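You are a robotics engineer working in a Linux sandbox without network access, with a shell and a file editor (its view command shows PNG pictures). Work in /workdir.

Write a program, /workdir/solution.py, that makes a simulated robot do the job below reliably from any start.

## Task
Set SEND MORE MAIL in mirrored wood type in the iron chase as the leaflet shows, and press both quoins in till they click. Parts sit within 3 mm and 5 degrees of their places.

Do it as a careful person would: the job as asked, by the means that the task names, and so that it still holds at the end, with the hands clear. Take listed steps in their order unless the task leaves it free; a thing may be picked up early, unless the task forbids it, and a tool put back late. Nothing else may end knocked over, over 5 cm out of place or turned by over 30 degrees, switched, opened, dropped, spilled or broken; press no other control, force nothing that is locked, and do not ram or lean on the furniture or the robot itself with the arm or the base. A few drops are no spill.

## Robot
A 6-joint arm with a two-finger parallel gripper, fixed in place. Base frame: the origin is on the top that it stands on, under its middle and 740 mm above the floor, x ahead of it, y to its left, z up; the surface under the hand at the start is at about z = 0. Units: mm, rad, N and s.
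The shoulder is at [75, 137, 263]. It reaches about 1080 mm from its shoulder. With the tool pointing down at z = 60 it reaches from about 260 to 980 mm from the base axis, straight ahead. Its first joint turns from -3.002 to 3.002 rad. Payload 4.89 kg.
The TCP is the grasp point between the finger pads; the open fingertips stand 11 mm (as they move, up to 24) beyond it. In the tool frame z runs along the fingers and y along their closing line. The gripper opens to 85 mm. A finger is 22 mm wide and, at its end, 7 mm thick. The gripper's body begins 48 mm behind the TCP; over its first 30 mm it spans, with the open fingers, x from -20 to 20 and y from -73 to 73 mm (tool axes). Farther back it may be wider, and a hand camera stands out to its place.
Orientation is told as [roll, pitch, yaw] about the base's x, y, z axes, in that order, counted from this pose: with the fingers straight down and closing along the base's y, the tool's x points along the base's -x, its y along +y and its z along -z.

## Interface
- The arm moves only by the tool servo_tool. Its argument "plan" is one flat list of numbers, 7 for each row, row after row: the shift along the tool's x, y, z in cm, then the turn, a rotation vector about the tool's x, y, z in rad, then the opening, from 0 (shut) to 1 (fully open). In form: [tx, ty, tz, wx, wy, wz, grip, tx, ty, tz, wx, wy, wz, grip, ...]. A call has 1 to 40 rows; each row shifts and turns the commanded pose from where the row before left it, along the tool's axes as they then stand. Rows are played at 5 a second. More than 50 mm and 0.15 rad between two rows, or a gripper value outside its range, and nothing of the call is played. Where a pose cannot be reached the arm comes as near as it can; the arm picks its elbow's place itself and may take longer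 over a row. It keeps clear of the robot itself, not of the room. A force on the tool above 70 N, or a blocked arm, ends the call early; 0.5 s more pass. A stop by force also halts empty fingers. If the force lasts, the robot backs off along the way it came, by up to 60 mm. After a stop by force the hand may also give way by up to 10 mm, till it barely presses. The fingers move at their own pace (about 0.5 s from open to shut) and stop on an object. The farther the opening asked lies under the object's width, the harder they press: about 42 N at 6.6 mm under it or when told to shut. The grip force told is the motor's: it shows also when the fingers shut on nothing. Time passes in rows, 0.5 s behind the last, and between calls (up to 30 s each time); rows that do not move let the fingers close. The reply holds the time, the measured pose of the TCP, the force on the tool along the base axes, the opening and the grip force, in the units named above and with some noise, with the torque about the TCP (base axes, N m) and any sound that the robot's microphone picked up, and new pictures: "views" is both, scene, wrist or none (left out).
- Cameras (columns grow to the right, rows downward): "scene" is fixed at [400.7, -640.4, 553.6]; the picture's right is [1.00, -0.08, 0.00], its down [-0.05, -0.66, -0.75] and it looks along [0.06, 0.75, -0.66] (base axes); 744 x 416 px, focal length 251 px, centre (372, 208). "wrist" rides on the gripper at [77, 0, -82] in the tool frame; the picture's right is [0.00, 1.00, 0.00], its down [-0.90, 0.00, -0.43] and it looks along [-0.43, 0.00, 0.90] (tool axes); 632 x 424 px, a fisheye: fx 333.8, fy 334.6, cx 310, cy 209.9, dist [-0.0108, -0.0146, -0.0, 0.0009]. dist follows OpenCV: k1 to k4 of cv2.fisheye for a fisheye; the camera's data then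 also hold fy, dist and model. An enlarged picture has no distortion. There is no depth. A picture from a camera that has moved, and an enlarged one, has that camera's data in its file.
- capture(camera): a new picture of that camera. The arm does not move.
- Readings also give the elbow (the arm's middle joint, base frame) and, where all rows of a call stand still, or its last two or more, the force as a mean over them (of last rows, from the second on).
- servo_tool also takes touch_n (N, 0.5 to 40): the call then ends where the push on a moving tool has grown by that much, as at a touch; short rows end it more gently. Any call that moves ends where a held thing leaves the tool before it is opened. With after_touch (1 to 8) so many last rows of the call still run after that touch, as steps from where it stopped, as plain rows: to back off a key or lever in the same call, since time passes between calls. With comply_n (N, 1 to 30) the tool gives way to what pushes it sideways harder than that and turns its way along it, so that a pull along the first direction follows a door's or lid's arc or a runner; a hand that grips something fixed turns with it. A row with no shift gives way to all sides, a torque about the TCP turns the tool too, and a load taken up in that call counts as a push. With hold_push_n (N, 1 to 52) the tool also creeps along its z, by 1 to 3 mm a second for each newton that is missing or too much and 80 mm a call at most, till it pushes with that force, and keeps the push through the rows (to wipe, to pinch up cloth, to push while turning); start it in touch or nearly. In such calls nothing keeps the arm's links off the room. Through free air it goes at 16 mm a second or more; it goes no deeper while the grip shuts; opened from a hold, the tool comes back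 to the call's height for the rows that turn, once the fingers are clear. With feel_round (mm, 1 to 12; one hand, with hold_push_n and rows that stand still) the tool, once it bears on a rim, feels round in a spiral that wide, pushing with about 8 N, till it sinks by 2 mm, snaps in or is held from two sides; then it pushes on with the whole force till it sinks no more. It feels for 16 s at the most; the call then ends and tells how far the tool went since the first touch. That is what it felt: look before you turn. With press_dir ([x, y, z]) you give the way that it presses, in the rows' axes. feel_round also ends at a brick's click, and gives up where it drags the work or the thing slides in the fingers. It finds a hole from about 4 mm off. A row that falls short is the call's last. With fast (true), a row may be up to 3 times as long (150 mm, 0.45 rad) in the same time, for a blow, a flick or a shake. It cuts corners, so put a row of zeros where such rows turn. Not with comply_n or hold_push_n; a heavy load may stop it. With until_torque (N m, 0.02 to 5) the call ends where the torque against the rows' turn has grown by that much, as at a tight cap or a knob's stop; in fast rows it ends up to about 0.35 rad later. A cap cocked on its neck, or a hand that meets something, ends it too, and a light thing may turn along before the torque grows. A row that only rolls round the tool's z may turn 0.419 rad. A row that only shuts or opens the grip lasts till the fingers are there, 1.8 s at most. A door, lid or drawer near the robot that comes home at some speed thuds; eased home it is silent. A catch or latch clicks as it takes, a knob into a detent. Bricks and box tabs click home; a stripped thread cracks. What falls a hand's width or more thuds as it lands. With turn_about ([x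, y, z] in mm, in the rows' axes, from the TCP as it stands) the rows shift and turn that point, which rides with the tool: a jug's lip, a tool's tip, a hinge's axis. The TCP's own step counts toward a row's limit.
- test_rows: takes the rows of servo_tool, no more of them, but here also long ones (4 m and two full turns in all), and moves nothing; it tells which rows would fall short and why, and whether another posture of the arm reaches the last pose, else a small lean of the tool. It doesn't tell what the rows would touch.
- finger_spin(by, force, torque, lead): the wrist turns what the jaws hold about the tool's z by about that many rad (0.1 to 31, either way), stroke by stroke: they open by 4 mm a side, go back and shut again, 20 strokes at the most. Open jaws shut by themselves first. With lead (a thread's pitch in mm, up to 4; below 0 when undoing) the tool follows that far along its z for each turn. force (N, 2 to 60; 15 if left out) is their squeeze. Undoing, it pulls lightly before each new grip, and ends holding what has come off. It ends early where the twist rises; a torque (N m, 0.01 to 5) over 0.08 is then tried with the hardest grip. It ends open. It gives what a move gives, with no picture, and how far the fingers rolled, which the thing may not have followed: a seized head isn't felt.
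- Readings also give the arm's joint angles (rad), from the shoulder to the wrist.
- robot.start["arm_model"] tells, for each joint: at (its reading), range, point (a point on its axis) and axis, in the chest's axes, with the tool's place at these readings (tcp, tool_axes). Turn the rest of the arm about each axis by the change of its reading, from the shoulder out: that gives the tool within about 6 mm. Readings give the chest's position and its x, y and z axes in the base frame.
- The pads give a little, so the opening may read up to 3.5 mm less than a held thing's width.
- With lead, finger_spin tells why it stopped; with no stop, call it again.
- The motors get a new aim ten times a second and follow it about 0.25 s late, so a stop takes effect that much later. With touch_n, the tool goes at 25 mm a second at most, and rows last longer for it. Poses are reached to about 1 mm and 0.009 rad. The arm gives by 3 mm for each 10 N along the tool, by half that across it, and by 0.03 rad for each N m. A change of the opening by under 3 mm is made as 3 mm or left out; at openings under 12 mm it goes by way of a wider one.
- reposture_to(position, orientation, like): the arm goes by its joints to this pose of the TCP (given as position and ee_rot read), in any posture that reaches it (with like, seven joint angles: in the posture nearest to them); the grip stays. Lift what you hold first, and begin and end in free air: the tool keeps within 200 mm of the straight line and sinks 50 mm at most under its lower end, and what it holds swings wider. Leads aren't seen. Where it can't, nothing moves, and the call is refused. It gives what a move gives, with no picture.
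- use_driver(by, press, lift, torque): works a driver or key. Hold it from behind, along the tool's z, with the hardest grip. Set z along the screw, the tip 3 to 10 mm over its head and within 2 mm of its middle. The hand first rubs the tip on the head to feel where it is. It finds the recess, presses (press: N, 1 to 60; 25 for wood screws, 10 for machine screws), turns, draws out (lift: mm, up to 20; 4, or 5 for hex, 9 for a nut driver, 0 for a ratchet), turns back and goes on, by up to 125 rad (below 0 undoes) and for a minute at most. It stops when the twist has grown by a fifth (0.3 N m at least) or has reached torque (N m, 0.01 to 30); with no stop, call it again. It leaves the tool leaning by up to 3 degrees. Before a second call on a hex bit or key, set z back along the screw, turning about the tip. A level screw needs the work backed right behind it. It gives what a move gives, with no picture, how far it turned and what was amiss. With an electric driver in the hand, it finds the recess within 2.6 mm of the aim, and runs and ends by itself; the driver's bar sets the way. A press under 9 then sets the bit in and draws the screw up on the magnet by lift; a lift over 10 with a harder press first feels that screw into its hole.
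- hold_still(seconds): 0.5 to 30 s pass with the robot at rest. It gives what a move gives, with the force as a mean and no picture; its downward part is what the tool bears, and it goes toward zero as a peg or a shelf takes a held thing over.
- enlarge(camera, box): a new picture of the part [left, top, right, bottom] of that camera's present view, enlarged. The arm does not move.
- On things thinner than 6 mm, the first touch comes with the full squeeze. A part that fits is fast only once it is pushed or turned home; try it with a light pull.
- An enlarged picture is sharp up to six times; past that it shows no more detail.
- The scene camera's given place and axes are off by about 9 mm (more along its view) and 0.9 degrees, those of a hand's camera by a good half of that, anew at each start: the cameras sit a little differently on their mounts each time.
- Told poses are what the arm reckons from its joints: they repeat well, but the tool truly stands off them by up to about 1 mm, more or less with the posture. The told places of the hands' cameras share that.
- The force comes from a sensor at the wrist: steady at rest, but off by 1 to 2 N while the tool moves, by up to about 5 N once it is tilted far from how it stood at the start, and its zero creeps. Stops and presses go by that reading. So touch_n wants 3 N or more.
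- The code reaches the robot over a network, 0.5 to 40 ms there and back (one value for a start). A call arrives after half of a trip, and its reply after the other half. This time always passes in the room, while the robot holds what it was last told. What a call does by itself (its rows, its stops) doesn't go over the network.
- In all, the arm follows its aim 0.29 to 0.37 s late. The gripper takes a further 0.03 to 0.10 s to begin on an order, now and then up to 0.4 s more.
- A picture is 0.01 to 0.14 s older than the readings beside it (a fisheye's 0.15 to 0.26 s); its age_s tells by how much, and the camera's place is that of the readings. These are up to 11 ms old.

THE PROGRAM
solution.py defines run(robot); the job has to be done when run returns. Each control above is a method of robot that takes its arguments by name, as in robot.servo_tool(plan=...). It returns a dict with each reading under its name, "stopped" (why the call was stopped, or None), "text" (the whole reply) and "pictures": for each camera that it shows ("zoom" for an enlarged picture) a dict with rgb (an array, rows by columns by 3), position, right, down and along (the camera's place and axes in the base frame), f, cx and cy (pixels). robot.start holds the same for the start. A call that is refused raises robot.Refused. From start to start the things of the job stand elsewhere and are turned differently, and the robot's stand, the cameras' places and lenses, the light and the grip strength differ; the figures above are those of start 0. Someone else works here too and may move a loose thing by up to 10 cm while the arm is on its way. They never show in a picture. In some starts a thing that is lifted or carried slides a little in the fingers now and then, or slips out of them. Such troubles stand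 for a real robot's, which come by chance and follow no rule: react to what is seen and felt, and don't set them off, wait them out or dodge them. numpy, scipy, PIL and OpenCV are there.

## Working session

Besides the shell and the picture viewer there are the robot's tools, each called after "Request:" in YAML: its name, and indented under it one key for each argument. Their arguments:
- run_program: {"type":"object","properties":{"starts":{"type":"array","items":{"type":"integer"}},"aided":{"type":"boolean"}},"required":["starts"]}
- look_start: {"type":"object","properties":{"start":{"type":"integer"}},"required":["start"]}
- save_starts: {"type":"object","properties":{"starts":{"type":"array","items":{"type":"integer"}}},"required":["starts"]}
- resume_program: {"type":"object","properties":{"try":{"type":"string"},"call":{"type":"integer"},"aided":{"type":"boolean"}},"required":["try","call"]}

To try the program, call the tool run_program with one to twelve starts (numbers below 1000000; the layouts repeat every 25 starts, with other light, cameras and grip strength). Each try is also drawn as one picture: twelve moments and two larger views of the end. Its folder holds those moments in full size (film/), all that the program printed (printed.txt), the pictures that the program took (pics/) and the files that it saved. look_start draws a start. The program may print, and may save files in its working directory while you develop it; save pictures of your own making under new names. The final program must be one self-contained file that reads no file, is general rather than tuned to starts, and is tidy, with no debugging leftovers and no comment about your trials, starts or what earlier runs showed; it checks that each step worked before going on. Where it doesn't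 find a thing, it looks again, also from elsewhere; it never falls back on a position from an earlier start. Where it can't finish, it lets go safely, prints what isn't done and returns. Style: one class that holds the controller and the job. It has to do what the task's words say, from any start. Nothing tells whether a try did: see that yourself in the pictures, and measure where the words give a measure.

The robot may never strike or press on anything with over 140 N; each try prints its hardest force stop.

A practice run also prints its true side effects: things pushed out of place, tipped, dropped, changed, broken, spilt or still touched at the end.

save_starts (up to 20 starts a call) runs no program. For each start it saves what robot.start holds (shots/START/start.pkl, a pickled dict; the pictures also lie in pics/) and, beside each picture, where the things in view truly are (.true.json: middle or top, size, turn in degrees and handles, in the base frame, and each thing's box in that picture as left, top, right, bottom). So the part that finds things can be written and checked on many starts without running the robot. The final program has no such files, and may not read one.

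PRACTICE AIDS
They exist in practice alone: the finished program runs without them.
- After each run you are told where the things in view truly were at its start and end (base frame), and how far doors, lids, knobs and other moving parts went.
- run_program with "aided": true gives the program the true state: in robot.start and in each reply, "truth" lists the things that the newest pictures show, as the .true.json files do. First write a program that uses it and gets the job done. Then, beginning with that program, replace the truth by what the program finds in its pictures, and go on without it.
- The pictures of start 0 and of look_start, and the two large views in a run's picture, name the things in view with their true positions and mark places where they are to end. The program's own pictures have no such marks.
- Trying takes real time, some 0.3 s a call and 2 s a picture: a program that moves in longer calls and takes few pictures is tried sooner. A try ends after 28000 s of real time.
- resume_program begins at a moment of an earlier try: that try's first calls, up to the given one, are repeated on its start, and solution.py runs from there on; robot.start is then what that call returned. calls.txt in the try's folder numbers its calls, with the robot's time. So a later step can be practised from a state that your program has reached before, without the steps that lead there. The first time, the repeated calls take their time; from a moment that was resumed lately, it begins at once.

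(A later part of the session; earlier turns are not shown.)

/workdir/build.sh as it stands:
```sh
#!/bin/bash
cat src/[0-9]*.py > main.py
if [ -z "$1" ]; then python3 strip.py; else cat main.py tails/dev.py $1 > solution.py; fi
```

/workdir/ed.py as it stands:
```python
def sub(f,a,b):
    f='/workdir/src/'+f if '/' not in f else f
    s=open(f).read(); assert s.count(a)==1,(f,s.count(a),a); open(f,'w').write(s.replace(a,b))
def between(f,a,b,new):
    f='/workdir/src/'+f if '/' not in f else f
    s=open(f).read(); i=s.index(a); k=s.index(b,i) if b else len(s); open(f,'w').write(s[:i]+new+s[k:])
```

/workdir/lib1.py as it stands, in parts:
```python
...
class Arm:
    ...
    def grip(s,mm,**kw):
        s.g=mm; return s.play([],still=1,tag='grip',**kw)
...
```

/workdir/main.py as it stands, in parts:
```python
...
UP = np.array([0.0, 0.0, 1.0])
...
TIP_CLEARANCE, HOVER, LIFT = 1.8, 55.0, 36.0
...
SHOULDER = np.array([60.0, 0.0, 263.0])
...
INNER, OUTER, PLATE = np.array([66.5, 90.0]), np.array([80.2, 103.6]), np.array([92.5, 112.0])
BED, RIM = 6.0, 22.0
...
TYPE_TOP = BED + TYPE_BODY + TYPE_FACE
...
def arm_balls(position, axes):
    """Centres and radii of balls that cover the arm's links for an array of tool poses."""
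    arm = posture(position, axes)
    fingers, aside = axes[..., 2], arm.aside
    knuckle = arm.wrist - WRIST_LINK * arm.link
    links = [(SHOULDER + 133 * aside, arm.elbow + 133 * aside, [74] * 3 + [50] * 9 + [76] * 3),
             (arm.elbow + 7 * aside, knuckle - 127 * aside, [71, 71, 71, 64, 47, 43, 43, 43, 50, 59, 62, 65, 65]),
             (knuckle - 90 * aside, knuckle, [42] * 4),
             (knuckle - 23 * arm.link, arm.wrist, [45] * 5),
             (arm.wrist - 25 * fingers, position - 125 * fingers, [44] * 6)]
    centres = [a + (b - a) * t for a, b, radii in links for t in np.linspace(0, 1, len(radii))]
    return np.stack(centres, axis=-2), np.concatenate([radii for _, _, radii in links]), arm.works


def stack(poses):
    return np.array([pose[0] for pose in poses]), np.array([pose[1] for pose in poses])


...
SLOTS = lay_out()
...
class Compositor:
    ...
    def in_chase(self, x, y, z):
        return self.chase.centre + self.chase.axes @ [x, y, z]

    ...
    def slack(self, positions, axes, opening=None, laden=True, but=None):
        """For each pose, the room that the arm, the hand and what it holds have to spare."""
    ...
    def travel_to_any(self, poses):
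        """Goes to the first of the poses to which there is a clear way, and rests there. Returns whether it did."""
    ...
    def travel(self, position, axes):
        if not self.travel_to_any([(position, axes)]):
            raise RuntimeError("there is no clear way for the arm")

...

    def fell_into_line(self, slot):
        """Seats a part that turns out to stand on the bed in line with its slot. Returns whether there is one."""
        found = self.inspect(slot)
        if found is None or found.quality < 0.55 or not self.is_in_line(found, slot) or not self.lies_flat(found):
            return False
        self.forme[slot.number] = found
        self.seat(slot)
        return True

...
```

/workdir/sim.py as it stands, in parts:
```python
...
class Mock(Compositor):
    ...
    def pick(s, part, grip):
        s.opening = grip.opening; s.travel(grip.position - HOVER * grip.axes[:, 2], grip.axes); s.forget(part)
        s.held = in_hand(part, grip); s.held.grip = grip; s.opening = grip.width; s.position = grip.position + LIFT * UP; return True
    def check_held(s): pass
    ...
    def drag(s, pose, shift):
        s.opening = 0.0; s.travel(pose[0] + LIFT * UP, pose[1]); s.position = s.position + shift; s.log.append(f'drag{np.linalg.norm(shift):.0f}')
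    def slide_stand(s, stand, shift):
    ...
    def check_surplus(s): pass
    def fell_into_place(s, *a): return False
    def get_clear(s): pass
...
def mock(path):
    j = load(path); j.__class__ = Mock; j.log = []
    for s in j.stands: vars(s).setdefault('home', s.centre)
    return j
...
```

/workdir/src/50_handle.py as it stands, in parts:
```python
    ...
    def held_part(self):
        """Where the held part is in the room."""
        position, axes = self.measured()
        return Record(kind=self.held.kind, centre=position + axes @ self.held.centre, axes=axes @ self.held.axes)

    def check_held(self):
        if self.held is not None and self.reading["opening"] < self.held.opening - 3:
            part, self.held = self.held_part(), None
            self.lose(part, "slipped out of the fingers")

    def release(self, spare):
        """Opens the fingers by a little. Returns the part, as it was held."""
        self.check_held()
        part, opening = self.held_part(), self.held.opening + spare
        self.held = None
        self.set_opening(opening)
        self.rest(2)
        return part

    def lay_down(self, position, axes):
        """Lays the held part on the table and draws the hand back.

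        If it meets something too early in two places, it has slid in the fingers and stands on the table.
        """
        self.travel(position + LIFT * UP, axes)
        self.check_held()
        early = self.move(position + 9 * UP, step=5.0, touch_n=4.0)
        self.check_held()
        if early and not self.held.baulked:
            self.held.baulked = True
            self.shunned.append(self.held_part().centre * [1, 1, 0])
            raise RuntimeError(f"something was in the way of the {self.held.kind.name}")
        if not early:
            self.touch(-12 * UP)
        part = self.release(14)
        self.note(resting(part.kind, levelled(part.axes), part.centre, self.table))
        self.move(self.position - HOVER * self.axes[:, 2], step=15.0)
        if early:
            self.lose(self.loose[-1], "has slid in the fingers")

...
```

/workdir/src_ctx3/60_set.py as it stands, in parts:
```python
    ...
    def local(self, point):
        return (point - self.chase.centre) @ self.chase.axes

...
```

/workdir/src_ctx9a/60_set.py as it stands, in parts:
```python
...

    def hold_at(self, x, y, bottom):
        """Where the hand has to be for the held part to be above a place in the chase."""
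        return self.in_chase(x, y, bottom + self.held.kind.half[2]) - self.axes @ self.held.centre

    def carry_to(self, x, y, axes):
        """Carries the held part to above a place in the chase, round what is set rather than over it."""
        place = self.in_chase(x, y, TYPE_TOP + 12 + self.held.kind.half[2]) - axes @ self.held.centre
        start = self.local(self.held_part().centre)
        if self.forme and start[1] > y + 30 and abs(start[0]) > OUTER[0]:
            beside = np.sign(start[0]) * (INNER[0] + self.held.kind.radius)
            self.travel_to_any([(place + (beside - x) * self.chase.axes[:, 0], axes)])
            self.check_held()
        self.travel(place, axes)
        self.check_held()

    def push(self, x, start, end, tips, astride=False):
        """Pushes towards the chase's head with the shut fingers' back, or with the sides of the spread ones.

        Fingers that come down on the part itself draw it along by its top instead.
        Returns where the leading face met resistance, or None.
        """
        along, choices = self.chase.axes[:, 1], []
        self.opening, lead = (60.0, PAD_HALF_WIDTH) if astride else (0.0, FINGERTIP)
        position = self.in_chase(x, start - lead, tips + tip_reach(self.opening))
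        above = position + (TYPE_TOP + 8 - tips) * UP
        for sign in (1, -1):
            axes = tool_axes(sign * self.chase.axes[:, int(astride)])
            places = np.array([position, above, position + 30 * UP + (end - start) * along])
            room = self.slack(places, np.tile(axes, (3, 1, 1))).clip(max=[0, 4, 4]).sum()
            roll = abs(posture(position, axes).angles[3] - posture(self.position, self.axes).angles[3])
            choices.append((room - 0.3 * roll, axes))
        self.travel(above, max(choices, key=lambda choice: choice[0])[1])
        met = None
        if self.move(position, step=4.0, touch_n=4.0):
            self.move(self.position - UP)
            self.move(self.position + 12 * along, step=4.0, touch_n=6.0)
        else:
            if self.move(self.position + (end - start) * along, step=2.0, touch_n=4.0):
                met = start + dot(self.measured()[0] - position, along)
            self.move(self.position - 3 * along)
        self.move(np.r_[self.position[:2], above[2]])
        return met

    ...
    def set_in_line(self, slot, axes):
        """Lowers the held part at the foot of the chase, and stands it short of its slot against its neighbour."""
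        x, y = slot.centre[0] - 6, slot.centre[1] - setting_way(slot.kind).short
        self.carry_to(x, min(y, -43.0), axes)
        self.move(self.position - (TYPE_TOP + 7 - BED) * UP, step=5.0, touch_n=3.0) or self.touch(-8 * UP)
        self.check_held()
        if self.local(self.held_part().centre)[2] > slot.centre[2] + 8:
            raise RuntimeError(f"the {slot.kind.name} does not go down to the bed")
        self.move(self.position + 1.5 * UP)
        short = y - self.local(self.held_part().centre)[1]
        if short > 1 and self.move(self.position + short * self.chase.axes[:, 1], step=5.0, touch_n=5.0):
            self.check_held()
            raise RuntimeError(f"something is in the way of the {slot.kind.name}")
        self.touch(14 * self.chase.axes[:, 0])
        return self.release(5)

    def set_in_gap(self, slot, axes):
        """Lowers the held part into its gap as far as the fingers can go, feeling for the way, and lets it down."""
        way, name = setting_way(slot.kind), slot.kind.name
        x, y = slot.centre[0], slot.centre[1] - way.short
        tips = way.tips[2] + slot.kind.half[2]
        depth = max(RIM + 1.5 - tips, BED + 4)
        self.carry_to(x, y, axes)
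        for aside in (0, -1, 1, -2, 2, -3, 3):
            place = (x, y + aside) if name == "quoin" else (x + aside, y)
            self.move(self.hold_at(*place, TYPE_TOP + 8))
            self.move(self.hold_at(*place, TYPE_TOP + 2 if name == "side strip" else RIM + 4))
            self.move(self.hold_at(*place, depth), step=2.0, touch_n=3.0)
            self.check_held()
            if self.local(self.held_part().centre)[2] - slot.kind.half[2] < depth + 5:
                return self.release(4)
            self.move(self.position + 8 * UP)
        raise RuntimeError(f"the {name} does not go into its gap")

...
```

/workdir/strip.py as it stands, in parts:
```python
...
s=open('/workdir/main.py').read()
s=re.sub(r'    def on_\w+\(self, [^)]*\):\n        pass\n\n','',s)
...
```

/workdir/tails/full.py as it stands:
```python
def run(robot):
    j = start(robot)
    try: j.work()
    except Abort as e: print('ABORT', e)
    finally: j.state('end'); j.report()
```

```bash
cd /workdir && python3 - <<'E'
from ed import *
sub('/workdir/sim.py', "s.log.append(f'drag{np.linalg.norm(shift):.0f}')", "s.log.append(f'drag{np.linalg.norm(shift):.0f}'); return shift")
sub('/workdir/sim.py', "def fell_into_place", "def fell_into_line")
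sub('/workdir/sim.py', "j.log = []\n    for s in j.stands", "j.log = []; j.searches = j.attempts = 0\n    for s in j.stands")
sub('/workdir/sim.py', "s.position = grip.position + LIFT * UP; return True", "s.position = grip.position + LIFT * UP; s.attempts = 0; return True")
E
./build.sh tails/full.py; cp main.py /tmp/main_old.py; (timeout 560 python3 sim.py 14,980,1130 046_start58 045_start25 > /tmp/old.txt 2>&1 &) ; sleep 5; python3 - <<'E'
from ed import *
sub('10_math.py', '''             (arm.elbow + 7 * aside, knuckle''', '''             (0.87 * arm.elbow + 0.13 * SHOULDER + 157 * aside, arm.elbow + 157 * aside, [80] * 3),
             (arm.elbow + 7 * aside, knuckle''')
E
./build.sh tails/full.py; timeout 560 python3 sim.py 14,980,1130 046_start58 045_start25 > /tmp/new.txt 2>&1; cut -c1-220 /tmp/old.txt; echo; cut -c1-220 /tmp/new.txt
```

```text
   True quoin [ 379. -196.    0.] 1097 ['shift-spac', 'shift-foot', 'slide0:280', 'lookTrue', 'slide1:120', 'lookTrue', 'drag110', 'shift-quoi', 'shift-quoi']
   True reglet [ 465. -133.    0.] 1123 ['shift-spac', 'shift-foot', 'slide0:320', 'lookTrue', 'slide1:220', 'lookTrue', 'drag160', 'drag22', 'drag12', 'shift-regl', 'shift-regl', '!the reglet could not be set', 'shift-r
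   True side strip [ 274. -302.    0.] 1102 ['shift-spac', 'shift-foot', 'slide0:220', 'lookTrue', 'slide1:80', 'lookTrue', 'drag110', 'drag70', 'drag110']
046_start58 bad 0 drags 11 slides 4 of 14 250 s
   True reglet [454. -13.   0.] 1114 ['slide0:300', 'lookTrue', 'slide1:280', 'lookTrue', 'drag70', 'drag12', 'drag12', 'drag22', 'drag110', 'drag70', 'drag22', '!the reglet could not be set', 'drag12', 'drag40']

   True quoin [ 379. -196.    0.] 1097 ['shift-spac', 'shift-foot', 'slide0:300', 'lookTrue', 'slide1:120', 'lookTrue', 'drag110', 'shift-quoi', 'shift-quoi']
   True reglet [ 465. -133.    0.] 1123 ['shift-spac', 'shift-foot', 'slide0:340', 'lookTrue', 'slide1:240', 'lookTrue', 'drag22', 'drag70', 'drag12', 'shift-regl', 'shift-regl', '!the reglet could not be set']
   True side strip [ 274. -302.    0.] 1102 ['shift-spac', 'shift-foot', 'slide0:260', 'lookTrue', 'slide1:80', 'lookTrue', 'slide1:20', 'lookTrue', 'drag40', 'drag22', 'drag70', 'drag160', '!the side strip could not be 
046_start58 bad 0 drags 11 slides 4 of 14 318 s
   True reglet [454. -13.   0.] 1114 ['slide0:300', 'lookTrue', 'slide1:320', 'lookTrue', 'drag22', 'drag40', 'drag12', 'drag40', 'drag12', 'drag160', 'drag40', '!the reglet could not be set', 'drag12', 'drag22']
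```

```bash
cd /workdir && python3 - <<'E'
from ed import *
between('60_set.py', '    def carry_to(self', '    def push(self', '')
sub('60_set.py', '''    def hold_at(self, x, y, bottom):
        """Where the hand has to be for the held part to be above a place in the chase."""
        return self.in_chase(x, y, bottom + self.held.kind.half[2]) - self.axes @ self.held.centre
''', '''    def hold_at(self, x, y, bottom, axes):
        """Where the hand has to be for the held part to be above a place in the chase."""
        return self.in_chase(x, y, bottom + self.held.kind.half[2]) - axes @ self.held.centre
''')
sub('60_set.py', "        self.carry_to(x, min(y, -43.0), axes)\n", "        self.carry(self.hold_at(x, min(y, -43.0), TYPE_TOP + 12, axes), axes)\n")
sub('60_set.py', "        self.carry_to(x, y, axes)\n", "        self.carry(self.hold_at(x, y, TYPE_TOP + 12, axes), axes)\n")
sub('60_set.py', "self.hold_at(*place, TYPE_TOP + 8))", "self.hold_at(*place, TYPE_TOP + 8, self.axes))")
sub('60_set.py', '''"side strip" else RIM + 4))''', '''"side strip" else RIM + 4, self.axes))''')
sub('60_set.py', "self.hold_at(*place, depth), step", "self.hold_at(*place, depth, self.axes), step")
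sub('50_handle.py', '''        self.travel(position + LIFT * UP, axes)
        self.check_held()
        early =''', '''        self.carry(position + LIFT * UP, axes)
        early =''')
sub('50_handle.py', '''    def release(self, spare):''', '''    def carry(self, position, axes):
        """Carries the held part to a pose, round the chase's foot rather than over what is set."""
        start, end = self.local(self.held_part().centre), self.local(position + axes @ self.held.centre)
        side, foot = OUTER + 30
        first, last = (np.r_[place[0].clip(-side, side), -foot, max(start[2], end[2])] for place in (start, end))
        edge = min((SLOTS[number].centre[1] for number in self.forme), default=np.inf) - 30

        def exposure(stops):
            x, y, _ = np.concatenate([np.linspace(a, b, int(np.linalg.norm(b - a) / 4))
                                      for a, b in zip([start, *stops], [*stops, end])]).T
            return np.sum(0.05 + ((np.abs(x) < OUTER[0] + 5) & (y > edge))) + 3 * len(stops)

        for stop in min(([], [first], [last], [first, last]), key=exposure):
            poses = [(self.in_chase(*stop) - turned @ self.held.centre, turned) for turned in (axes, self.axes)]
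            self.travel_to_any([pose for pose, room in zip(poses, self.slack(*stack(poses))) if room > 4])
            self.check_held()
        self.travel(position, axes)
        self.check_held()

    def release(self, spare):''')
E
./build.sh tails/full.py && python3 -c "import solution" && grep -n "carry_to\|hold_at" src/*.py | cut -c1-150
```

```text
src/60_set.py:4:    def hold_at(self, x, y, bottom, axes):
src/60_set.py:60:        self.carry(self.hold_at(x, min(y, -43.0), TYPE_TOP + 12, axes), axes)
src/60_set.py:79:        self.carry(self.hold_at(x, y, TYPE_TOP + 12, axes), axes)
src/60_set.py:82:            self.move(self.hold_at(*place, TYPE_TOP + 8, self.axes))
src/60_set.py:83:            self.move(self.hold_at(*place, TYPE_TOP + 2 if name == "side strip" else RIM + 4, self.axes))
src/60_set.py:84:            self.move(self.hold_at(*place, depth, self.axes), step=2.0, touch_n=3.0)
```

Request:
run_program:
  starts: [50,51,52,53,54,61]
  aided: true

```text
start 50: the program ran to its end; ended at 1147 s after 730 calls; force stops 0; side effects: none; picture: runs/051_start50/film.png
truly, at the start (base frame, mm): side furniture strip middle [917.0, -63.0, 8.0], turned 36.0 degrees; letter s block middle [746.0, -319.0, 12.0], turned -57.0 degrees; letter e block middle [719.0, -251.0, 12.0], turned -12.0 degrees; letter n block middle [663.0, -217.0, 12.0], turned 105.0 degrees; letter d block middle [506.0, -429.0, 12.0], turned -88.0 degrees; thin reglet strip middle [961.0, 187.0, 4.0], turned -137.0 degrees; letter m block middle [616.0, -515.0, 12.0], turned 96.0 degrees; letter o block middle [903.0, -315.0, 12.0], turned 99.0 degrees; letter r block middle [533.0, -157.0, 12.0], turned -2.0 degrees; letter e block middle [896.0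, -187.0, 12.0], turned -109.0 degrees; thin reglet strip middle [1081.0, -171.0, 4.0], turned 13.0 degrees; letter m block middle [582.0, -371.0, 12.0], turned 27.0 degrees; letter a block middle [381.0, -135.0, 12.0], turned 86.0 degrees; letter i block middle [611.0, -259.0, 12.0], turned 25.0 degrees; letter l block middle [819.0, -283.0, 12.0], turned 33.0 degrees; blank spacer middle [826.0, 119.0, 8.0], turned 146.0 degrees
truly, at the end (base frame, mm): side furniture strip middle [707.0, -109.0, 14.0], turned 45.0 degrees; letter s block middle [749.0, 4.0, 18.0], turned 45.0 degrees; letter e block middle [722.0, -94.0, 18.0], turned 45.0 degrees; letter n block middle [711.0, -34.0, 18.0], turned 45.0 degrees; letter d block middle [689.0, -56.0, 18.0], turned 45.0 degrees; thin reglet strip middle [736.0, -44.0, 14.0], turned -135.0 degrees; letter m block middle [817.0, -70.0, 18.0], turned 45.0 degrees; letter o block middle [759.0, -57.0, 18.0], turned 45.0 degrees; letter r block middle [740.0, -76.0, 18.0], turned 45.0 degrees; letter e block middle [731.0, -14.0, 18.0], turned 45.0 degrees; thin reglet strip middle [772.0, -80.0, 14.0], turned 45.0 degrees; letter m block middle [782.0, -34.0, 18.0], turned 45.0 degrees; letter a block middle [794.0, -93.0, 18.0], turned 45.0 degrees; letter i block middle [779.0, -108.0, 18.0], turned 45.0 degrees; letter l block middle [767.0, -121.0, 18.0], turned 45.0 degrees; blank spacer middle [754.0, -133.0, 14.0], turned 45.0 degrees
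569 the foot strip does not go into its gap
The forme is set, and both quoins have clicked home.
16 checked; off: 
leans 0 drags 4

start 51: the program ran to its end; ended at 1253 s after 738 calls; force stops 0; side effects: none; picture: runs/051_start51/film.png
truly, at the start (base frame, mm): side furniture strip middle [882.0, 377.0, 8.0], turned 21.0 degrees; letter s block middle [402.0, -379.0, 12.0], turned -103.0 degrees; letter e block middle [420.0, -295.0, 12.0], turned 138.0 degrees; letter n block middle [631.0, -316.0, 12.0], turned -145.0 degrees; letter d block middle [868.0, -95.0, 12.0], turned -112.0 degrees; thin reglet strip middle [838.0, 206.0, 4.0], turned -107.0 degrees; letter m block middle [321.0, -65.0, 12.0], turned -50.0 degrees; letter o block middle [588.0, -261.0, 12.0], turned -23.0 degrees; letter r block middle [533.0, -138.0, 12.0], turned -46.0 degrees; letter e block middle [411.0, -122.0, 12.0], turned 73.0 degrees; thin reglet strip middle [1019.0, -51.0, 4.0], turned -73.0 degrees; letter m block middle [478.0, -317.0, 12.0], turned -33.0 degrees; letter a block middle [667.0, -225.0, 12.0], turned -45.0 degrees; letter i block middle [787.0, -135.0, 12.0], turned 59.0 degrees; letter l block middle [600.0, -146.0, 12.0], turned 172.0 degrees; blank spacer middle [788.0, 110.0, 8.0], turned -12.0 degrees
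truly, at the end (base frame, mm): side furniture strip middle [637.0, -38.0, 14.0], turned 45.0 degrees; letter s block middle [678.0, 75.0, 18.0], turned 45.0 degrees; letter e block middle [660.0, 57.0, 18.0], turned 45.0 degrees; letter n block middle [640.0, 37.0, 18.0], turned -135.0 degrees; letter d block middle [618.0, 15.0, 18.0], turned 45.0 degrees; thin reglet strip middle [665.0, 26.0, 14.0], turned -135.0 degrees; letter m block middle [747.0, 1.0, 18.0], turned 45.0 degrees; letter o block middle [688.0, 14.0, 18.0], turned 45.0 degrees; letter r block middle [669.0, -6.0, 18.0], turned 45.0 degrees; letter e block middle [651.0, -23.0, 18.0], turned 45.0 degrees; thin reglet strip middle [701.0, -9.0, 14.0], turned 45.0 degrees; letter m block middle [711.0, 36.0, 18.0], turned 45.0 degrees; letter a block middle [724.0, -22.0, 18.0], turned 45.0 degrees; letter i block middle [708.0, -38.0, 18.0], turned 45.0 degrees; letter l block middle [696.0, -50.0, 18.0], turned 45.0 degrees; blank spacer middle [683.0, -63.0, 14.0], turned 45.0 degrees
344 the reglet is no longer where it was
The forme is set, and both quoins have clicked home.
16 checked; off: 
leans 0 drags 5

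start 52: the program ran to its end; ended at 1158 s after 692 calls; force stops 0; side effects: none; picture: runs/051_start52/film.png
truly, at the start (base frame, mm): side furniture strip middle [1000.0, 212.0, 8.0], turned -144.0 degrees; letter s block middle [644.0, -404.0, 12.0], turned -175.0 degrees; letter e block middle [912.0, -259.0, 12.0], turned -135.0 degrees; letter n block middle [440.0, -180.0, 12.0], turned 27.0 degrees; letter d block middle [455.0, -370.0, 12.0], turned 84.0 degrees; thin reglet strip middle [1007.0, 32.0, 4.0], turned 49.0 degrees; letter m block middle [599.0, -313.0, 12.0], turned 140.0 degrees; letter o block middle [839.0, -380.0, 12.0], turned 67.0 degrees; letter r block middle [660.0, -480.0, 12.0], turned 96.0 degrees; letter e block middle [501.0, -225.0, 12.0], turned 137.0 degrees; thin reglet strip middle [949.0, -158.0, 4.0], turned 127.0 degrees; letter m block middle [692.0, -235.0, 12.0], turned -115.0 degrees; letter a block middle [622.0, -183.0, 12.0], turned 132.0 degrees; letter i block middle [874.0, -188.0, 12.0], turned 165.0 degrees; letter l block middle [529.0, -275.0, 12.0], turned -163.0 degrees; blank spacer middle [940.0, -63.0, 8.0], turned -159.0 degrees
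truly, at the end (base frame, mm): side furniture strip middle [707.0, -109.0, 14.0], turned -135.0 degrees; letter s block middle [749.0, 4.0, 18.0], turned 45.0 degrees; letter e block middle [722.0, -94.0, 18.0], turned 45.0 degrees; letter n block middle [711.0, -33.0, 18.0], turned 45.0 degrees; letter d block middle [689.0, -56.0, 18.0], turned 45.0 degrees; thin reglet strip middle [736.0, -44.0, 14.0], turned 45.0 degrees; letter m block middle [782.0, -34.0, 18.0], turned 45.0 degrees; letter o block middle [759.0, -57.0, 18.0], turned 45.0 degrees; letter r block middle [740.0, -76.0, 18.0], turned 45.0 degrees; letter e block middle [731.0, -14.0, 18.0], turned 45.0 degrees; thin reglet strip middle [771.0, -80.0, 14.0], turned 45.0 degrees; letter m block middle [817.0, -70.0, 18.0], turned 45.0 degrees; letter a block middle [794.0, -93.0, 18.0], turned 45.0 degrees; letter i block middle [779.0, -108.0, 18.0], turned -135.0 degrees; letter l block middle [767.0, -120.0, 18.0], turned 45.0 degrees; blank spacer middle [754.0, -133.0, 14.0], turned -135.0 degrees
The forme is set, and both quoins have clicked home.
16 checked; off: 
leans 0 drags 4

start 53: the program ran to its end; ended at 1163 s after 723 calls; force stops 0; side effects: none; picture: runs/051_start53/film.png
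truly, at the start (base frame, mm): side furniture strip middle [879.0, 20.0, 8.0], turned -43.0 degrees; letter s block middle [300.0, -261.0, 12.0], turned -9.0 degrees; letter e block middle [457.0, -470.0, 12.0], turned 103.0 degrees; letter n block middle [482.0, -152.0, 12.0], turned 73.0 degrees; letter d block middle [681.0, -491.0, 12.0], turned -111.0 degrees; thin reglet strip middle [965.0, -43.0, 4.0], turned -29.0 degrees; letter m block middle [637.0, -418.0, 12.0], turned 156.0 degrees; letter o block middle [466.0, -316.0, 12.0], turned 3.0 degrees; letter r block middle [789.0, -319.0, 12.0], turned -151.0 degrees; letter e block middle [567.0, -205.0, 12.0], turned 171.0 degrees; thin reglet strip middle [1078.0, 66.0, 4.0], turned -15.0 degrees; letter m block middle [412.0, -268.0, 12.0], turned -138.0 degrees; letter a block middle [578.0, -320.0, 12.0], turned -132.0 degrees; letter i block middle [638.0, -230.0, 12.0], turned -168.0 degrees; letter l block middle [559.0, -133.0, 12.0], turned 151.0 degrees; blank spacer middle [800.0, 291.0, 8.0], turned 53.0 degrees
truly, at the end (base frame, mm): side furniture strip middle [636.0, -109.0, 14.0], turned 45.0 degrees; letter s block middle [678.0, 4.0, 18.0], turned 45.0 degrees; letter e block middle [660.0, -14.0, 18.0], turned 45.0 degrees; letter n block middle [640.0, -34.0, 18.0], turned 45.0 degrees; letter d block middle [618.0, -56.0, 18.0], turned 45.0 degrees; thin reglet strip middle [701.0, -80.0, 14.0], turned -135.0 degrees; letter m block middle [747.0, -70.0, 18.0], turned 45.0 degrees; letter o block middle [688.0, -57.0, 18.0], turned 45.0 degrees; letter r block middle [669.0, -76.0, 18.0], turned 45.0 degrees; letter e block middle [651.0, -94.0, 18.0], turned 45.0 degrees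; thin reglet strip middle [665.0, -44.0, 14.0], turned 45.0 degrees; letter m block middle [711.0, -34.0, 18.0], turned 45.0 degrees; letter a block middle [724.0, -93.0, 18.0], turned 45.0 degrees; letter i block middle [708.0, -108.0, 18.0], turned -135.0 degrees; letter l block middle [696.0, -121.0, 18.0], turned 45.0 degrees; blank spacer middle [683.0, -133.0, 14.0], turned 45.0 degrees
The forme is set, and both quoins have clicked home.
16 checked; off: 
leans 0 drags 4

start 54: the program ran to its end; ended at 1220 s after 734 calls; force stops 1, the hardest at 70 N; side effects: none; picture: runs/051_start54/film.png
truly, at the start (base frame, mm): side furniture strip middle [394.0, -118.0, 8.0], turned -86.0 degrees; letter s block middle [438.0, -805.0, 12.0], turned 7.0 degrees; letter e block middle [458.0, -643.0, 12.0], turned -160.0 degrees; letter n block middle [516.0, -906.0, 12.0], turned -69.0 degrees; letter d block middle [110.0, -810.0, 12.0], turned 59.0 degrees; thin reglet strip middle [644.0, -249.0, 4.0], turned 76.0 degrees; letter m block middle [306.0, -612.0, 12.0], turned 145.0 degrees; letter o block middle [278.0, -720.0, 12.0], turned -56.0 degrees; letter r block middle [450.0, -888.0, 12.0], turned 170.0 degrees; letter e block middle [355.0, -925.0, 12.0], turned -174.0 degrees; thin reglet strip middle [363.0, -350.0, 4.0], turned -21.0 degrees; letter m block middle [393.0, -679.0, 12.0], turned -168.0 degrees; letter a block middle [353.0, -746.0, 12.0], turned -80.0 degrees; letter i block middle [514.0, -744.0, 12.0], turned 80.0 degrees; letter l block middle [539.0, -511.0, 12.0], turned 52.0 degrees; blank spacer middle [419.0, -258.0, 8.0], turned -115.0 degrees
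truly, at the end (base frame, mm): side furniture strip middle [327.0, -527.0, 14.0], turned -90.0 degrees; letter s block middle [277.0, -417.0, 18.0], turned 90.0 degrees; letter e block middle [277.0, -443.0, 18.0], turned 90.0 degrees; letter n block middle [277.0, -471.0, 18.0], turned -90.0 degrees; letter d block middle [277.0, -502.0, 18.0], turned 90.0 degrees; thin reglet strip middle [302.0, -461.0, 14.0], turned -90.0 degrees; letter m block middle [327.0, -421.0, 18.0], turned 90.0 degrees; letter o block middle [327.0, -453.0, 18.0], turned -90.0 degrees; letter r block middle [327.0, -481.0, 18.0], turned 90.0 degrees; letter e block middle [327.0, -506.0, 18.0], turned 90.0 degrees; thin reglet strip middle [352.0, -461.0, 14.0], turned 90.0 degrees; letter m block middle [378.0, -421.0, 18.0], turned 90.0 degrees; letter a block middle [378.0, -454.0, 18.0], turned 90.0 degrees; letter i block middle [378.0, -475.0, 18.0], turned 90.0 degrees; letter l block middle [378.0, -493.0, 18.0], turned 90.0 degrees; blank spacer middle [378.0, -511.0, 14.0], turned -90.0 degrees
The forme is set, and both quoins have clicked home.
16 checked; off: 
leans 0 drags 6

start 61: the program ran to its end; ended at 1355 s after 821 calls; force stops 0; side effects: none; picture: runs/051_start61/film.png
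truly, at the start (base frame, mm): side furniture strip middle [346.0, -587.0, 8.0], turned 103.0 degrees; letter s block middle [334.0, -654.0, 12.0], turned -171.0 degrees; letter e block middle [630.0, -732.0, 12.0], turned -52.0 degrees; letter n block middle [274.0, -883.0, 12.0], turned -97.0 degrees; letter d block middle [172.0, -928.0, 12.0], turned 49.0 degrees; thin reglet strip middle [310.0, -280.0, 4.0], turned 158.0 degrees; letter m block middle [510.0, -608.0, 12.0], turned -155.0 degrees; letter o block middle [248.0, -717.0, 12.0], turned -60.0 degrees; letter r block middle [171.0, -726.0, 12.0], turned 124.0 degrees; letter e block middle [388.0, -660.0, 12.0], turned 168.0 degrees; thin reglet strip middle [517.0, -221.0, 4.0], turned 98.0 degrees; letter m block middle [342.0, -820.0, 12.0], turned -44.0 degrees; letter a block middle [539.0, -682.0, 12.0], turned 115.0 degrees; letter i block middle [379.0, -750.0, 12.0], turned 89.0 degrees; letter l block middle [438.0, -841.0, 12.0], turned -7.0 degrees; blank spacer middle [476.0, -273.0, 8.0], turned -9.0 degrees
truly, at the end (base frame, mm): side furniture strip middle [327.0, -527.0, 14.0], turned 90.0 degrees; letter s block middle [277.0, -417.0, 18.0], turned 90.0 degrees; letter e block middle [327.0, -506.0, 18.0], turned 90.0 degrees; letter n block middle [277.0, -471.0, 18.0], turned -90.0 degrees; letter d block middle [277.0, -502.0, 18.0], turned 90.0 degrees; thin reglet strip middle [352.0, -461.0, 14.0], turned -90.0 degrees; letter m block middle [327.0, -421.0, 18.0], turned 90.0 degrees; letter o block middle [327.0, -453.0, 18.0], turned -90.0 degrees; letter r block middle [327.0, -481.0, 18.0], turned 90.0 degrees; letter e block middle [277.0, -443.0, 18.0], turned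 90.0 degrees; thin reglet strip middle [302.0, -461.0, 14.0], turned -90.0 degrees; letter m block middle [378.0, -421.0, 18.0], turned 90.0 degrees; letter a block middle [378.0, -454.0, 18.0], turned 90.0 degrees; letter i block middle [378.0, -475.0, 18.0], turned 90.0 degrees; letter l block middle [378.0, -493.0, 18.0], turned 90.0 degrees; blank spacer middle [378.0, -511.0, 14.0], turned -90.0 degrees
102 the E is no longer where it was
716 the arm was stopped on its way: stopped in row 11: the held thing left
751 the quoin slipped out of the fingers
The forme is set, and both quoins have clicked home.
16 checked; off: 
leans 0 drags 5
```

```bash
cd /workdir && ls && grep -n -i "force\|stopped" runs/051_start54/log.txt | head -40
```

```text
build.sh
data
dd.py
ds.py
dv.py
ed.py
fit0.py
he0.npy
lg.sh
lib0.py
lib1.py
main.py
mont.py
off.py
pics
q.py
rs.sh
runs
sd.py
shots
sim.py
solution.py
src
src_ctx3
src_ctx5a
src_ctx6a
src_ctx7a
src_ctx7b
src_ctx8a
src_ctx9a
st.py
start0
strip.py
t1.py
t10.py
t11.py
t12.py
t13.py
t14.py
t15.py
t16.py
t17.py
t18.py
t19.py
t2.py
t20.py
t21.py
t22.py
t23.py
t24.py
t25.py
t25b.py
t26.py
t27.py
t28.py
t29.py
t3.py
t30.py
t31.py
t32.py
t33.py
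t34.py
t35.py
t36.py
t37.py
t38.py
t39.py
t4.py
t40.py
t41.py
t42.py
t43.py
t5.py
t6.py
t7.py
t8.py
t9.py
tails
v
22:   #22 t59 rows13 T [  0.3 -30.2  29.9] F [0.0, -0.2, 0.4] op 0.0 34.9 ['stopped in row 9: the force on the tool changed by as much as was asked; the commanded pose now lies on the ro']
24:   #24 t61 rows7 T [ 52.8 -71.9  33.5] F [0.1, -0.6, 0.1] op 0.0 34.3 ['stopped in row 4: the force on the tool changed by as much as was asked; the commanded pose now lies on the ro']
27:   #27 t65 rows7 T [-57.  -71.8  34.2] F [-0.4, 0.8, 0.3] op 0.0 35.1 ['stopped in row 6: the force on the tool changed by as much as was asked; the commanded pose now lies on the ro']
30:   #30 t68 rows7 T [ -0.1 -77.2  33.8] F [-0.2, -0.4, -0.1] op 0.0 34.9 ['stopped in row 5: the force on the tool changed by as much as was asked; the commanded pose now lies on the ro']
33:   #33 t72 rows7 T [56.4 67.7 34.5] F [-0.1, -0.5, -0.1] op 0.0 34.6 ['stopped in row 6: the force on the tool changed by as much as was asked; the commanded pose now lies on the ro']
36:   #36 t75 rows7 T [-53.6  67.7  33.3] F [-0.2, 0.5, -0.5] op 0.0 34.8 ['stopped in row 4: the force on the tool changed by as much as was asked; the commanded pose now lies on the ro']
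39:   #39 t79 rows7 T [ 0.1 77.2 33.9] F [1.1, -0.8, -0.1] op 0.0 35.2 ['stopped in row 5: the force on the tool changed by as much as was asked; the commanded pose now lies on the ro']
114:   #91 t135 rows4 T [ 46.9 -43.9  40.4] F [0.3, -0.6, 0.6] op 42.2 42.1 ['stopped in row 4: the force on the tool changed by as much as was asked; the commanded pose now lies on the ro']
117:   #94 t142 rows8 T [53.1 54.2 41.5] F [0.3, -0.8, -0.2] op 42.2 41.6 ['stopped in row 6: the force on the tool changed by as much as was asked; the commanded pose now lies on the ro']
123:   #100 t152 rows13 T [53.5 36.1 42.3] F [0.3, -0.2, -0.2] op 0.0 33.5 ['stopped in row 12: the force on the tool changed by as much as was asked; the commanded pose now lies on the r']
142:   #114 t174 rows4 T [ 20.9 -43.3  40.2] F [0.0, -0.4, 0.6] op 42.2 42.2 ['stopped in row 4: the force on the tool changed by as much as was asked; the commanded pose now lies on the ro']
145:   #117 t182 rows8 T [26.9 55.4 41.6] F [0.6, -0.7, -0.3] op 42.2 42.2 ['stopped in row 6: the force on the tool changed by as much as was asked; the commanded pose now lies on the ro']
151:   #123 t191 rows13 T [26.2 36.  41.9] F [0.8, -0.1, 0.1] op 0.0 34.7 ['stopped in row 11: the force on the tool changed by as much as was asked; the commanded pose now lies on the r']
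170:   #137 t213 rows6 T [-169.9 -156.1   26.2] F [2.1, -1.4, -0.4] op 42.2 34.9 ['stopped in row 6: the force on the tool changed by as much as was asked; the commanded pose now lies on the ro']
186:   #150 t231 rows4 T [ -6.8 -43.4  40.4] F [0.1, -0.7, 0.1] op 42.2 34.4 ['stopped in row 4: the force on the tool changed by as much as was asked; the commanded pose now lies on the ro']
189:   #153 t238 rows8 T [-0.7 54.7 41.6] F [0.5, -0.8, -0.5] op 42.2 34.7 ['stopped in row 6: the force on the tool changed by as much as was asked; the commanded pose now lies on the ro']
195:   #159 t248 rows13 T [-0.8 36.  41.6] F [0.5, -0.3, 0.2] op 0.0 34.5 ['stopped in row 12: the force on the tool changed by as much as was asked; the commanded pose now lies on the r']
207:   #166 t290 rows6 T [-341.2  235.    47.6] F [-0.3, 0.1, 1.1] op 0.0 34.1 ['stopped in row 6: the force on the tool changed by as much as was asked; the commanded pose now lies on the ro']
209:   #168 t292 rows6 T [-341.4  234.9   47.2] F [0.4, 0.3, 2.6] op 0.0 33.6 ['stopped in row 2: the force on the tool changed by as much as was asked; the commanded pose now lies on the ro']
218:   #173 t328 rows6 T [-340.9  235.2   47.6] F [-0.2, 0.8, 0.9] op 0.0 33.7 ['stopped in row 6: the force on the tool changed by as much as was asked; the commanded pose now lies on the ro']
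236:   #187 t357 rows6 T [-184.1 -157.7   34.6] F [-0.4, 0.1, 1.2] op 42.2 42.5 ['stopped in row 6: the force on the tool changed by as much as was asked; the commanded pose now lies on the ro']
252:   #200 t374 rows4 T [-38.5 -43.3  39.8] F [0.3, -0.4, 0.8] op 42.2 35.2 ['stopped in row 4: the force on the tool changed by as much as was asked; the commanded pose now lies on the ro']
255:   #203 t381 rows8 T [-32.4  54.7  41.3] F [0.1, -1.0, -0.4] op 42.2 34.4 ['stopped in row 6: the force on the tool changed by as much as was asked; the commanded pose now lies on the ro']
261:   #209 t391 rows13 T [-32.5  35.9  41.7] F [1.0, -0.5, 0.2] op 0.0 34.1 ['stopped in row 12: the force on the tool changed by as much as was asked; the commanded pose now lies on the r']
271:   #216 t401 rows6 T [-32.5  68.6  53.6] F [0.1, 0.0, 1.0] op 0.0 32.7 ['stopped in row 6: the force on the tool changed by as much as was asked; the commanded pose now lies on the ro']
293:   #231 t428 rows6 T [ 235.9 -206.    57.2] F [0.3, 0.3, 0.1] op 16.0 29.1 ['stopped in row 6: the force on the tool changed by as much as was asked; the commanded pose now lies on the ro']
309:   #244 t456 rows6 T [ 235.8 -192.1   26.9] F [-1.4, 2.4, 0.4] op 8.4 42.8 ['stopped in row 6: the force on the tool changed by as much as was asked; the commanded pose now lies on the ro']
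325:   #257 t476 rows4 T [  3.8 -42.9  33.6] F [0.6, -0.1, 1.1] op 8.4 43.1 ['stopped in row 4: the force on the tool changed by as much as was asked; the commanded pose now lies on the ro']
328:   #260 t481 rows8 T [ 9.3 24.  35.5] F [0.5, -1.2, 0.0] op 8.4 43.3 ['stopped in row 5: the force on the tool changed by as much as was asked; the commanded pose now lies on the ro']
334:   #266 t495 rows16 T [ 9.3 28.  26.9] F [1.4, -0.4, 0.2] op 60.0 0.0 ['stopped in row 14: the force on the tool changed by as much as was asked; the commanded pose now lies on the r']
353:   #280 t514 rows4 T [ 43.2 -43.1  40.2] F [0.4, -0.3, 1.3] op 42.2 42.1 ['stopped in row 4: the force on the tool changed by as much as was asked; the commanded pose now lies on the ro']
356:   #283 t519 rows8 T [50.1  4.9 42.3] F [0.5, -1.6, 0.5] op 42.2 42.5 ['stopped in row 6: the force on the tool changed by as much as was asked; the commanded pose now lies on the ro']
362:   #289 t530 rows13 T [ 49.5 -14.5  42.1] F [1.6, -0.6, 0.4] op 0.0 34.1 ['stopped in row 12: the force on the tool changed by as much as was asked; the commanded pose now lies on the r']
381:   #303 t550 rows6 T [-177.    50.5   27. ] F [-0.3, -0.3, 1.1] op 42.2 42.6 ['stopped in row 6: the force on the tool changed by as much as was asked; the commanded pose now lies on the ro']
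398:   #317 t571 rows4 T [ 10.1 -43.4  39.5] F [0.6, -0.3, 0.9] op 42.2 35.0 ['stopped in row 4: the force on the tool changed by as much as was asked; the commanded pose now lies on the ro']
401:   #320 t576 rows8 T [16.8  5.  41.2] F [1.0, -0.6, -0.1] op 42.2 34.4 ['stopped in row 6: the force on the tool changed by as much as was asked; the commanded pose now lies on the ro']
407:   #326 t585 rows13 T [ 16.7 -14.6  41.9] F [1.0, -0.9, 0.1] op 0.0 33.6 ['stopped in row 11: the force on the tool changed by as much as was asked; the commanded pose now lies on the r']
426:   #340 t609 rows6 T [-175.3 -153.1   27.1] F [0.7, -0.9, 0.6] op 42.2 41.7 ['stopped in row 6: the force on the tool changed by as much as was asked; the commanded pose now lies on the ro']
442:   #353 t633 rows4 T [-16.9 -43.9  39.8] F [0.3, -0.7, 1.1] op 42.2 34.4 ['stopped in row 4: the force on the tool changed by as much as was asked; the commanded pose now lies on the ro']
445:   #356 t638 rows8 T [-10.6   4.   42.2] F [1.0, -1.4, -0.6] op 42.2 34.1 ['stopped in row 6: the force on the tool changed by as much as was asked; the commanded pose now lies on the ro']
```

```bash
cd /workdir && cat lg.sh && tail -30 runs/051_start54/printed.txt && head -5 runs/051_start54/log.txt && head -5 runs/051_start54/calls.txt
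```

```text
#!/bin/bash
# lg.sh RUN from to
awk -v a=$2 -v b=$3 '{ if (match($0,/[#\[][0-9]+/)) n=substr($0,RSTART+1,RLENGTH-1)+0; if (n>=a && n<=b) print }' runs/$1/log.txt | sed -E "s/'hardest press of base[^']*',? ?//; s/\[\]//; s/stopped in row ([0-9]+): the force on the tool changed.*/STOP\1/" | sed 's/  */ /g; s/\[ /[/g' | cut -c1-${4:-170}
The forme is set, and both quoins have clicked home.
16 checked; off: 
leans 0 drags 6
   #1 t1 rows4  [  88.2 -446.   400.2] F [-0.2, 0.1, -0.7] op 85.1 0.0 
   #2 t7 rows14  [ 339.1 -467.5  399.7] F [-0.4, -0.5, -0.1] op 85.1 0.0 
   #3 capture
   #4 t14 rows26  [-11.7 219.6 519.7] F [0.2, -0.5, -0.1] op 85.1 0.0 
   #5 capture
1 1.4 s servo_tool
2 7.2 s servo_tool
3 7.2 s capture
4 14.1 s servo_tool
5 14.2 s capture
```

```bash
cd /workdir && grep -n "stopped" runs/051_start54/log.txt | grep -v "changed by as much" | cut -c1-330; grep -v "^   #" runs/051_start54/log.txt | cut -c1-200 | tail -70
```

```text
507:   #407 t718 rows1 T [-31.8  18.1  53.6] F [0.5, -0.6, 0.1] op 0.0 34.1 ['stopped in row 1: the force on the tool passed its limit at 70 N (the readings are from after the stop); the c']
[593] check 5 M [ 0.  -0.4] 0.75
[593] check 6 O [-0.4 -0. ] 0.86
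[593] check 7 R [-0.8  0. ] 0.79
[593] check 8 E [-0.4 -0.3] 0.76
[593] check 9 reglet [ 0.1 -2. ] 0.78
[593] check 10 M [ 0.4 -0. ] 0.73
[593] check 11 A [ 0.4 -0. ] 0.83
[593] check 12 I [0. 0.] 0.74
[593] check 13 L [-0.1 -0. ] 0.8
[593] check 14 spacer [-0.2  2.8] 0.91
[593] FILL 15 side strip
[593] grip side strip at [354.1 -49.1   8. ] up [0. 0. 1.] yaw 4.6 q 0.72 (array([-38.2,   0. ,   0. , -42.8]), 0.0, np.float64(31.0), None) 0.0s
[595] note side strip at [352.9 -48.7   8. ] up [0. 0. 1.] yaw 3.8 q 0.96
[613] short 0.1
[615] INSPECT side strip off [-0.4 -0.6  0. ] yaw 0.0 q 0.99
[615] FILL 16 foot strip
[615] grip foot strip at [  88.6 -222.8    8. ] up [0. 0. 1.] yaw -9.0 q 0.72 (array([ -49.1,    0. ,    0. , -130.1]), 0.0, np.float64(31.0), None) 0.0s
[617] note foot strip at [  88.3 -222.4    8. ] up [0. 0. 1.] yaw -9.0 q 0.95
[642] short None
[647] short -0.2
[647] FILL 17 quoin
[647] grip quoin at [355.7  79.    9. ] up [0. 1. 0.] yaw 38.8 q 0.88 (array([-21.5, -26.3, -37.9, -51.1]), np.float64(-0.7853981633974483), np.float64(50.0), array([ 186.9, -180.6,   25.6])) 0.1s
[649] note quoin at [354.2  79.2   9. ] up [0. 1. 0.] yaw 38.8 q 0.88
[659] note quoin at [ 174.7 -192.3    7. ] up [-0.  0.  1.] yaw -45.0 q 0.00
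[660] grip quoin at [ 174.7 -192.3    7. ] up [-0.  0.  1.] yaw -45.0 q 0.00 (array([-45.6,  -0. ,  -0. , -90.5]), 0.0, np.float64(32.0), None) 0.0s
[662] note quoin at [ 175. -192.    7.] up [-0.  0.  1.] yaw -45.0 q 0.67
[676] INSPECT quoin off [-0.4 -0.8  0. ] yaw -1.1 q 0.74
[676] FILL 18 quoin
[676] grip quoin at [223.8  98.7   9. ] up [0. 1. 0.] yaw -19.4 q 0.85 (array([-56.5, -38.6, -25.2, -28.1]), np.float64(-0.785398163397445), np.float64(50.0), array([ 186.9, -180.6,   25.6])) 0.1s
[678] note quoin at [223.2  99.2   9. ] up [0. 1. 0.] yaw -19.4 q 0.87
[688] note quoin at [ 174.2 -192.5    7. ] up [0. 0. 1.] yaw -45.1 q 0.00
[689] grip quoin at [ 174.2 -192.5    7. ] up [0. 0. 1.] yaw -45.1 q 0.00 (array([-45.6,  -0. ,   0. , -90.5]), 0.0, np.float64(32.0), None) 0.0s
[691] note quoin at [ 174.4 -192.1    7. ] up [0. 0. 1.] yaw -45.1 q 0.66
[706] INSPECT quoin off [ 0.6 -0.4  0. ] yaw 0.0 q 0.77
[708] check 0 S [-0.1 -0.3] 0.77
[708] check 1 E [-0.4 -0.2] 0.76
[708] check 2 N [-0.4 -0.8] 0.8
[708] check 3 D [-0.2 -0.1] 0.83
[708] check 4 reglet [-0.  -1.6] 0.85
[708] check 5 M [ 0.  -0.8] 0.74
[708] check 6 O [ 0.  -0.8] 0.86
[708] check 7 R [-0.4 -0.8] 0.77
[708] check 8 E [ 0.  -0.5] 0.77
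[708] check 9 reglet [ 0.8 -3.2] 0.63
[708] check 10 M [ 0.1 -0.2] 0.76
[708] check 11 A [ 0.  -0.5] 0.86
[708] check 12 I [-0.  -0.4] 0.75
[708] check 13 L [-0. -0.] 0.8
[708] check 14 spacer [-0.4  3.4] 0.91
[708] check 15 side strip [-0.4 -0.8] 0.99
[708] check 17 quoin [ 0.  -0.7] 0.65
[708] check 18 quoin [ 0.5 -0.4] 0.63
[732] check 0 S [-0.1 -0.3] 0.78
[732] check 1 E [ 0.  -0.4] 0.77
[732] check 2 N [-0.4 -0.8] 0.8
[732] check 3 D [-0.4 -0.3] 0.83
[732] check 4 reglet [-0.  -1.6] 0.85
[732] check 5 M [-0.  -0.1] 0.74
[732] check 6 O [-0.4 -0.8] 0.86
[732] check 7 R [-0.6 -0.8] 0.77
[732] check 8 E [-0.8 -0.8] 0.76
[732] check 9 reglet [-0.  -1.6] 0.65
[732] check 10 M [ 0.1 -0.2] 0.76
[732] check 11 A [-0. -1.] 0.86
[732] check 12 I [-0.3  0.3] 0.74
[732] check 13 L [ 0.  -0.1] 0.8
[732] check 14 spacer [-0.6  4.6] 0.92
[732] check 15 side strip [-0.6 -0.7] 0.99
[732] check 17 quoin [0.2 0.1] 0.65
[732] check 18 quoin [ 0.5 -0.2] 0.62
```

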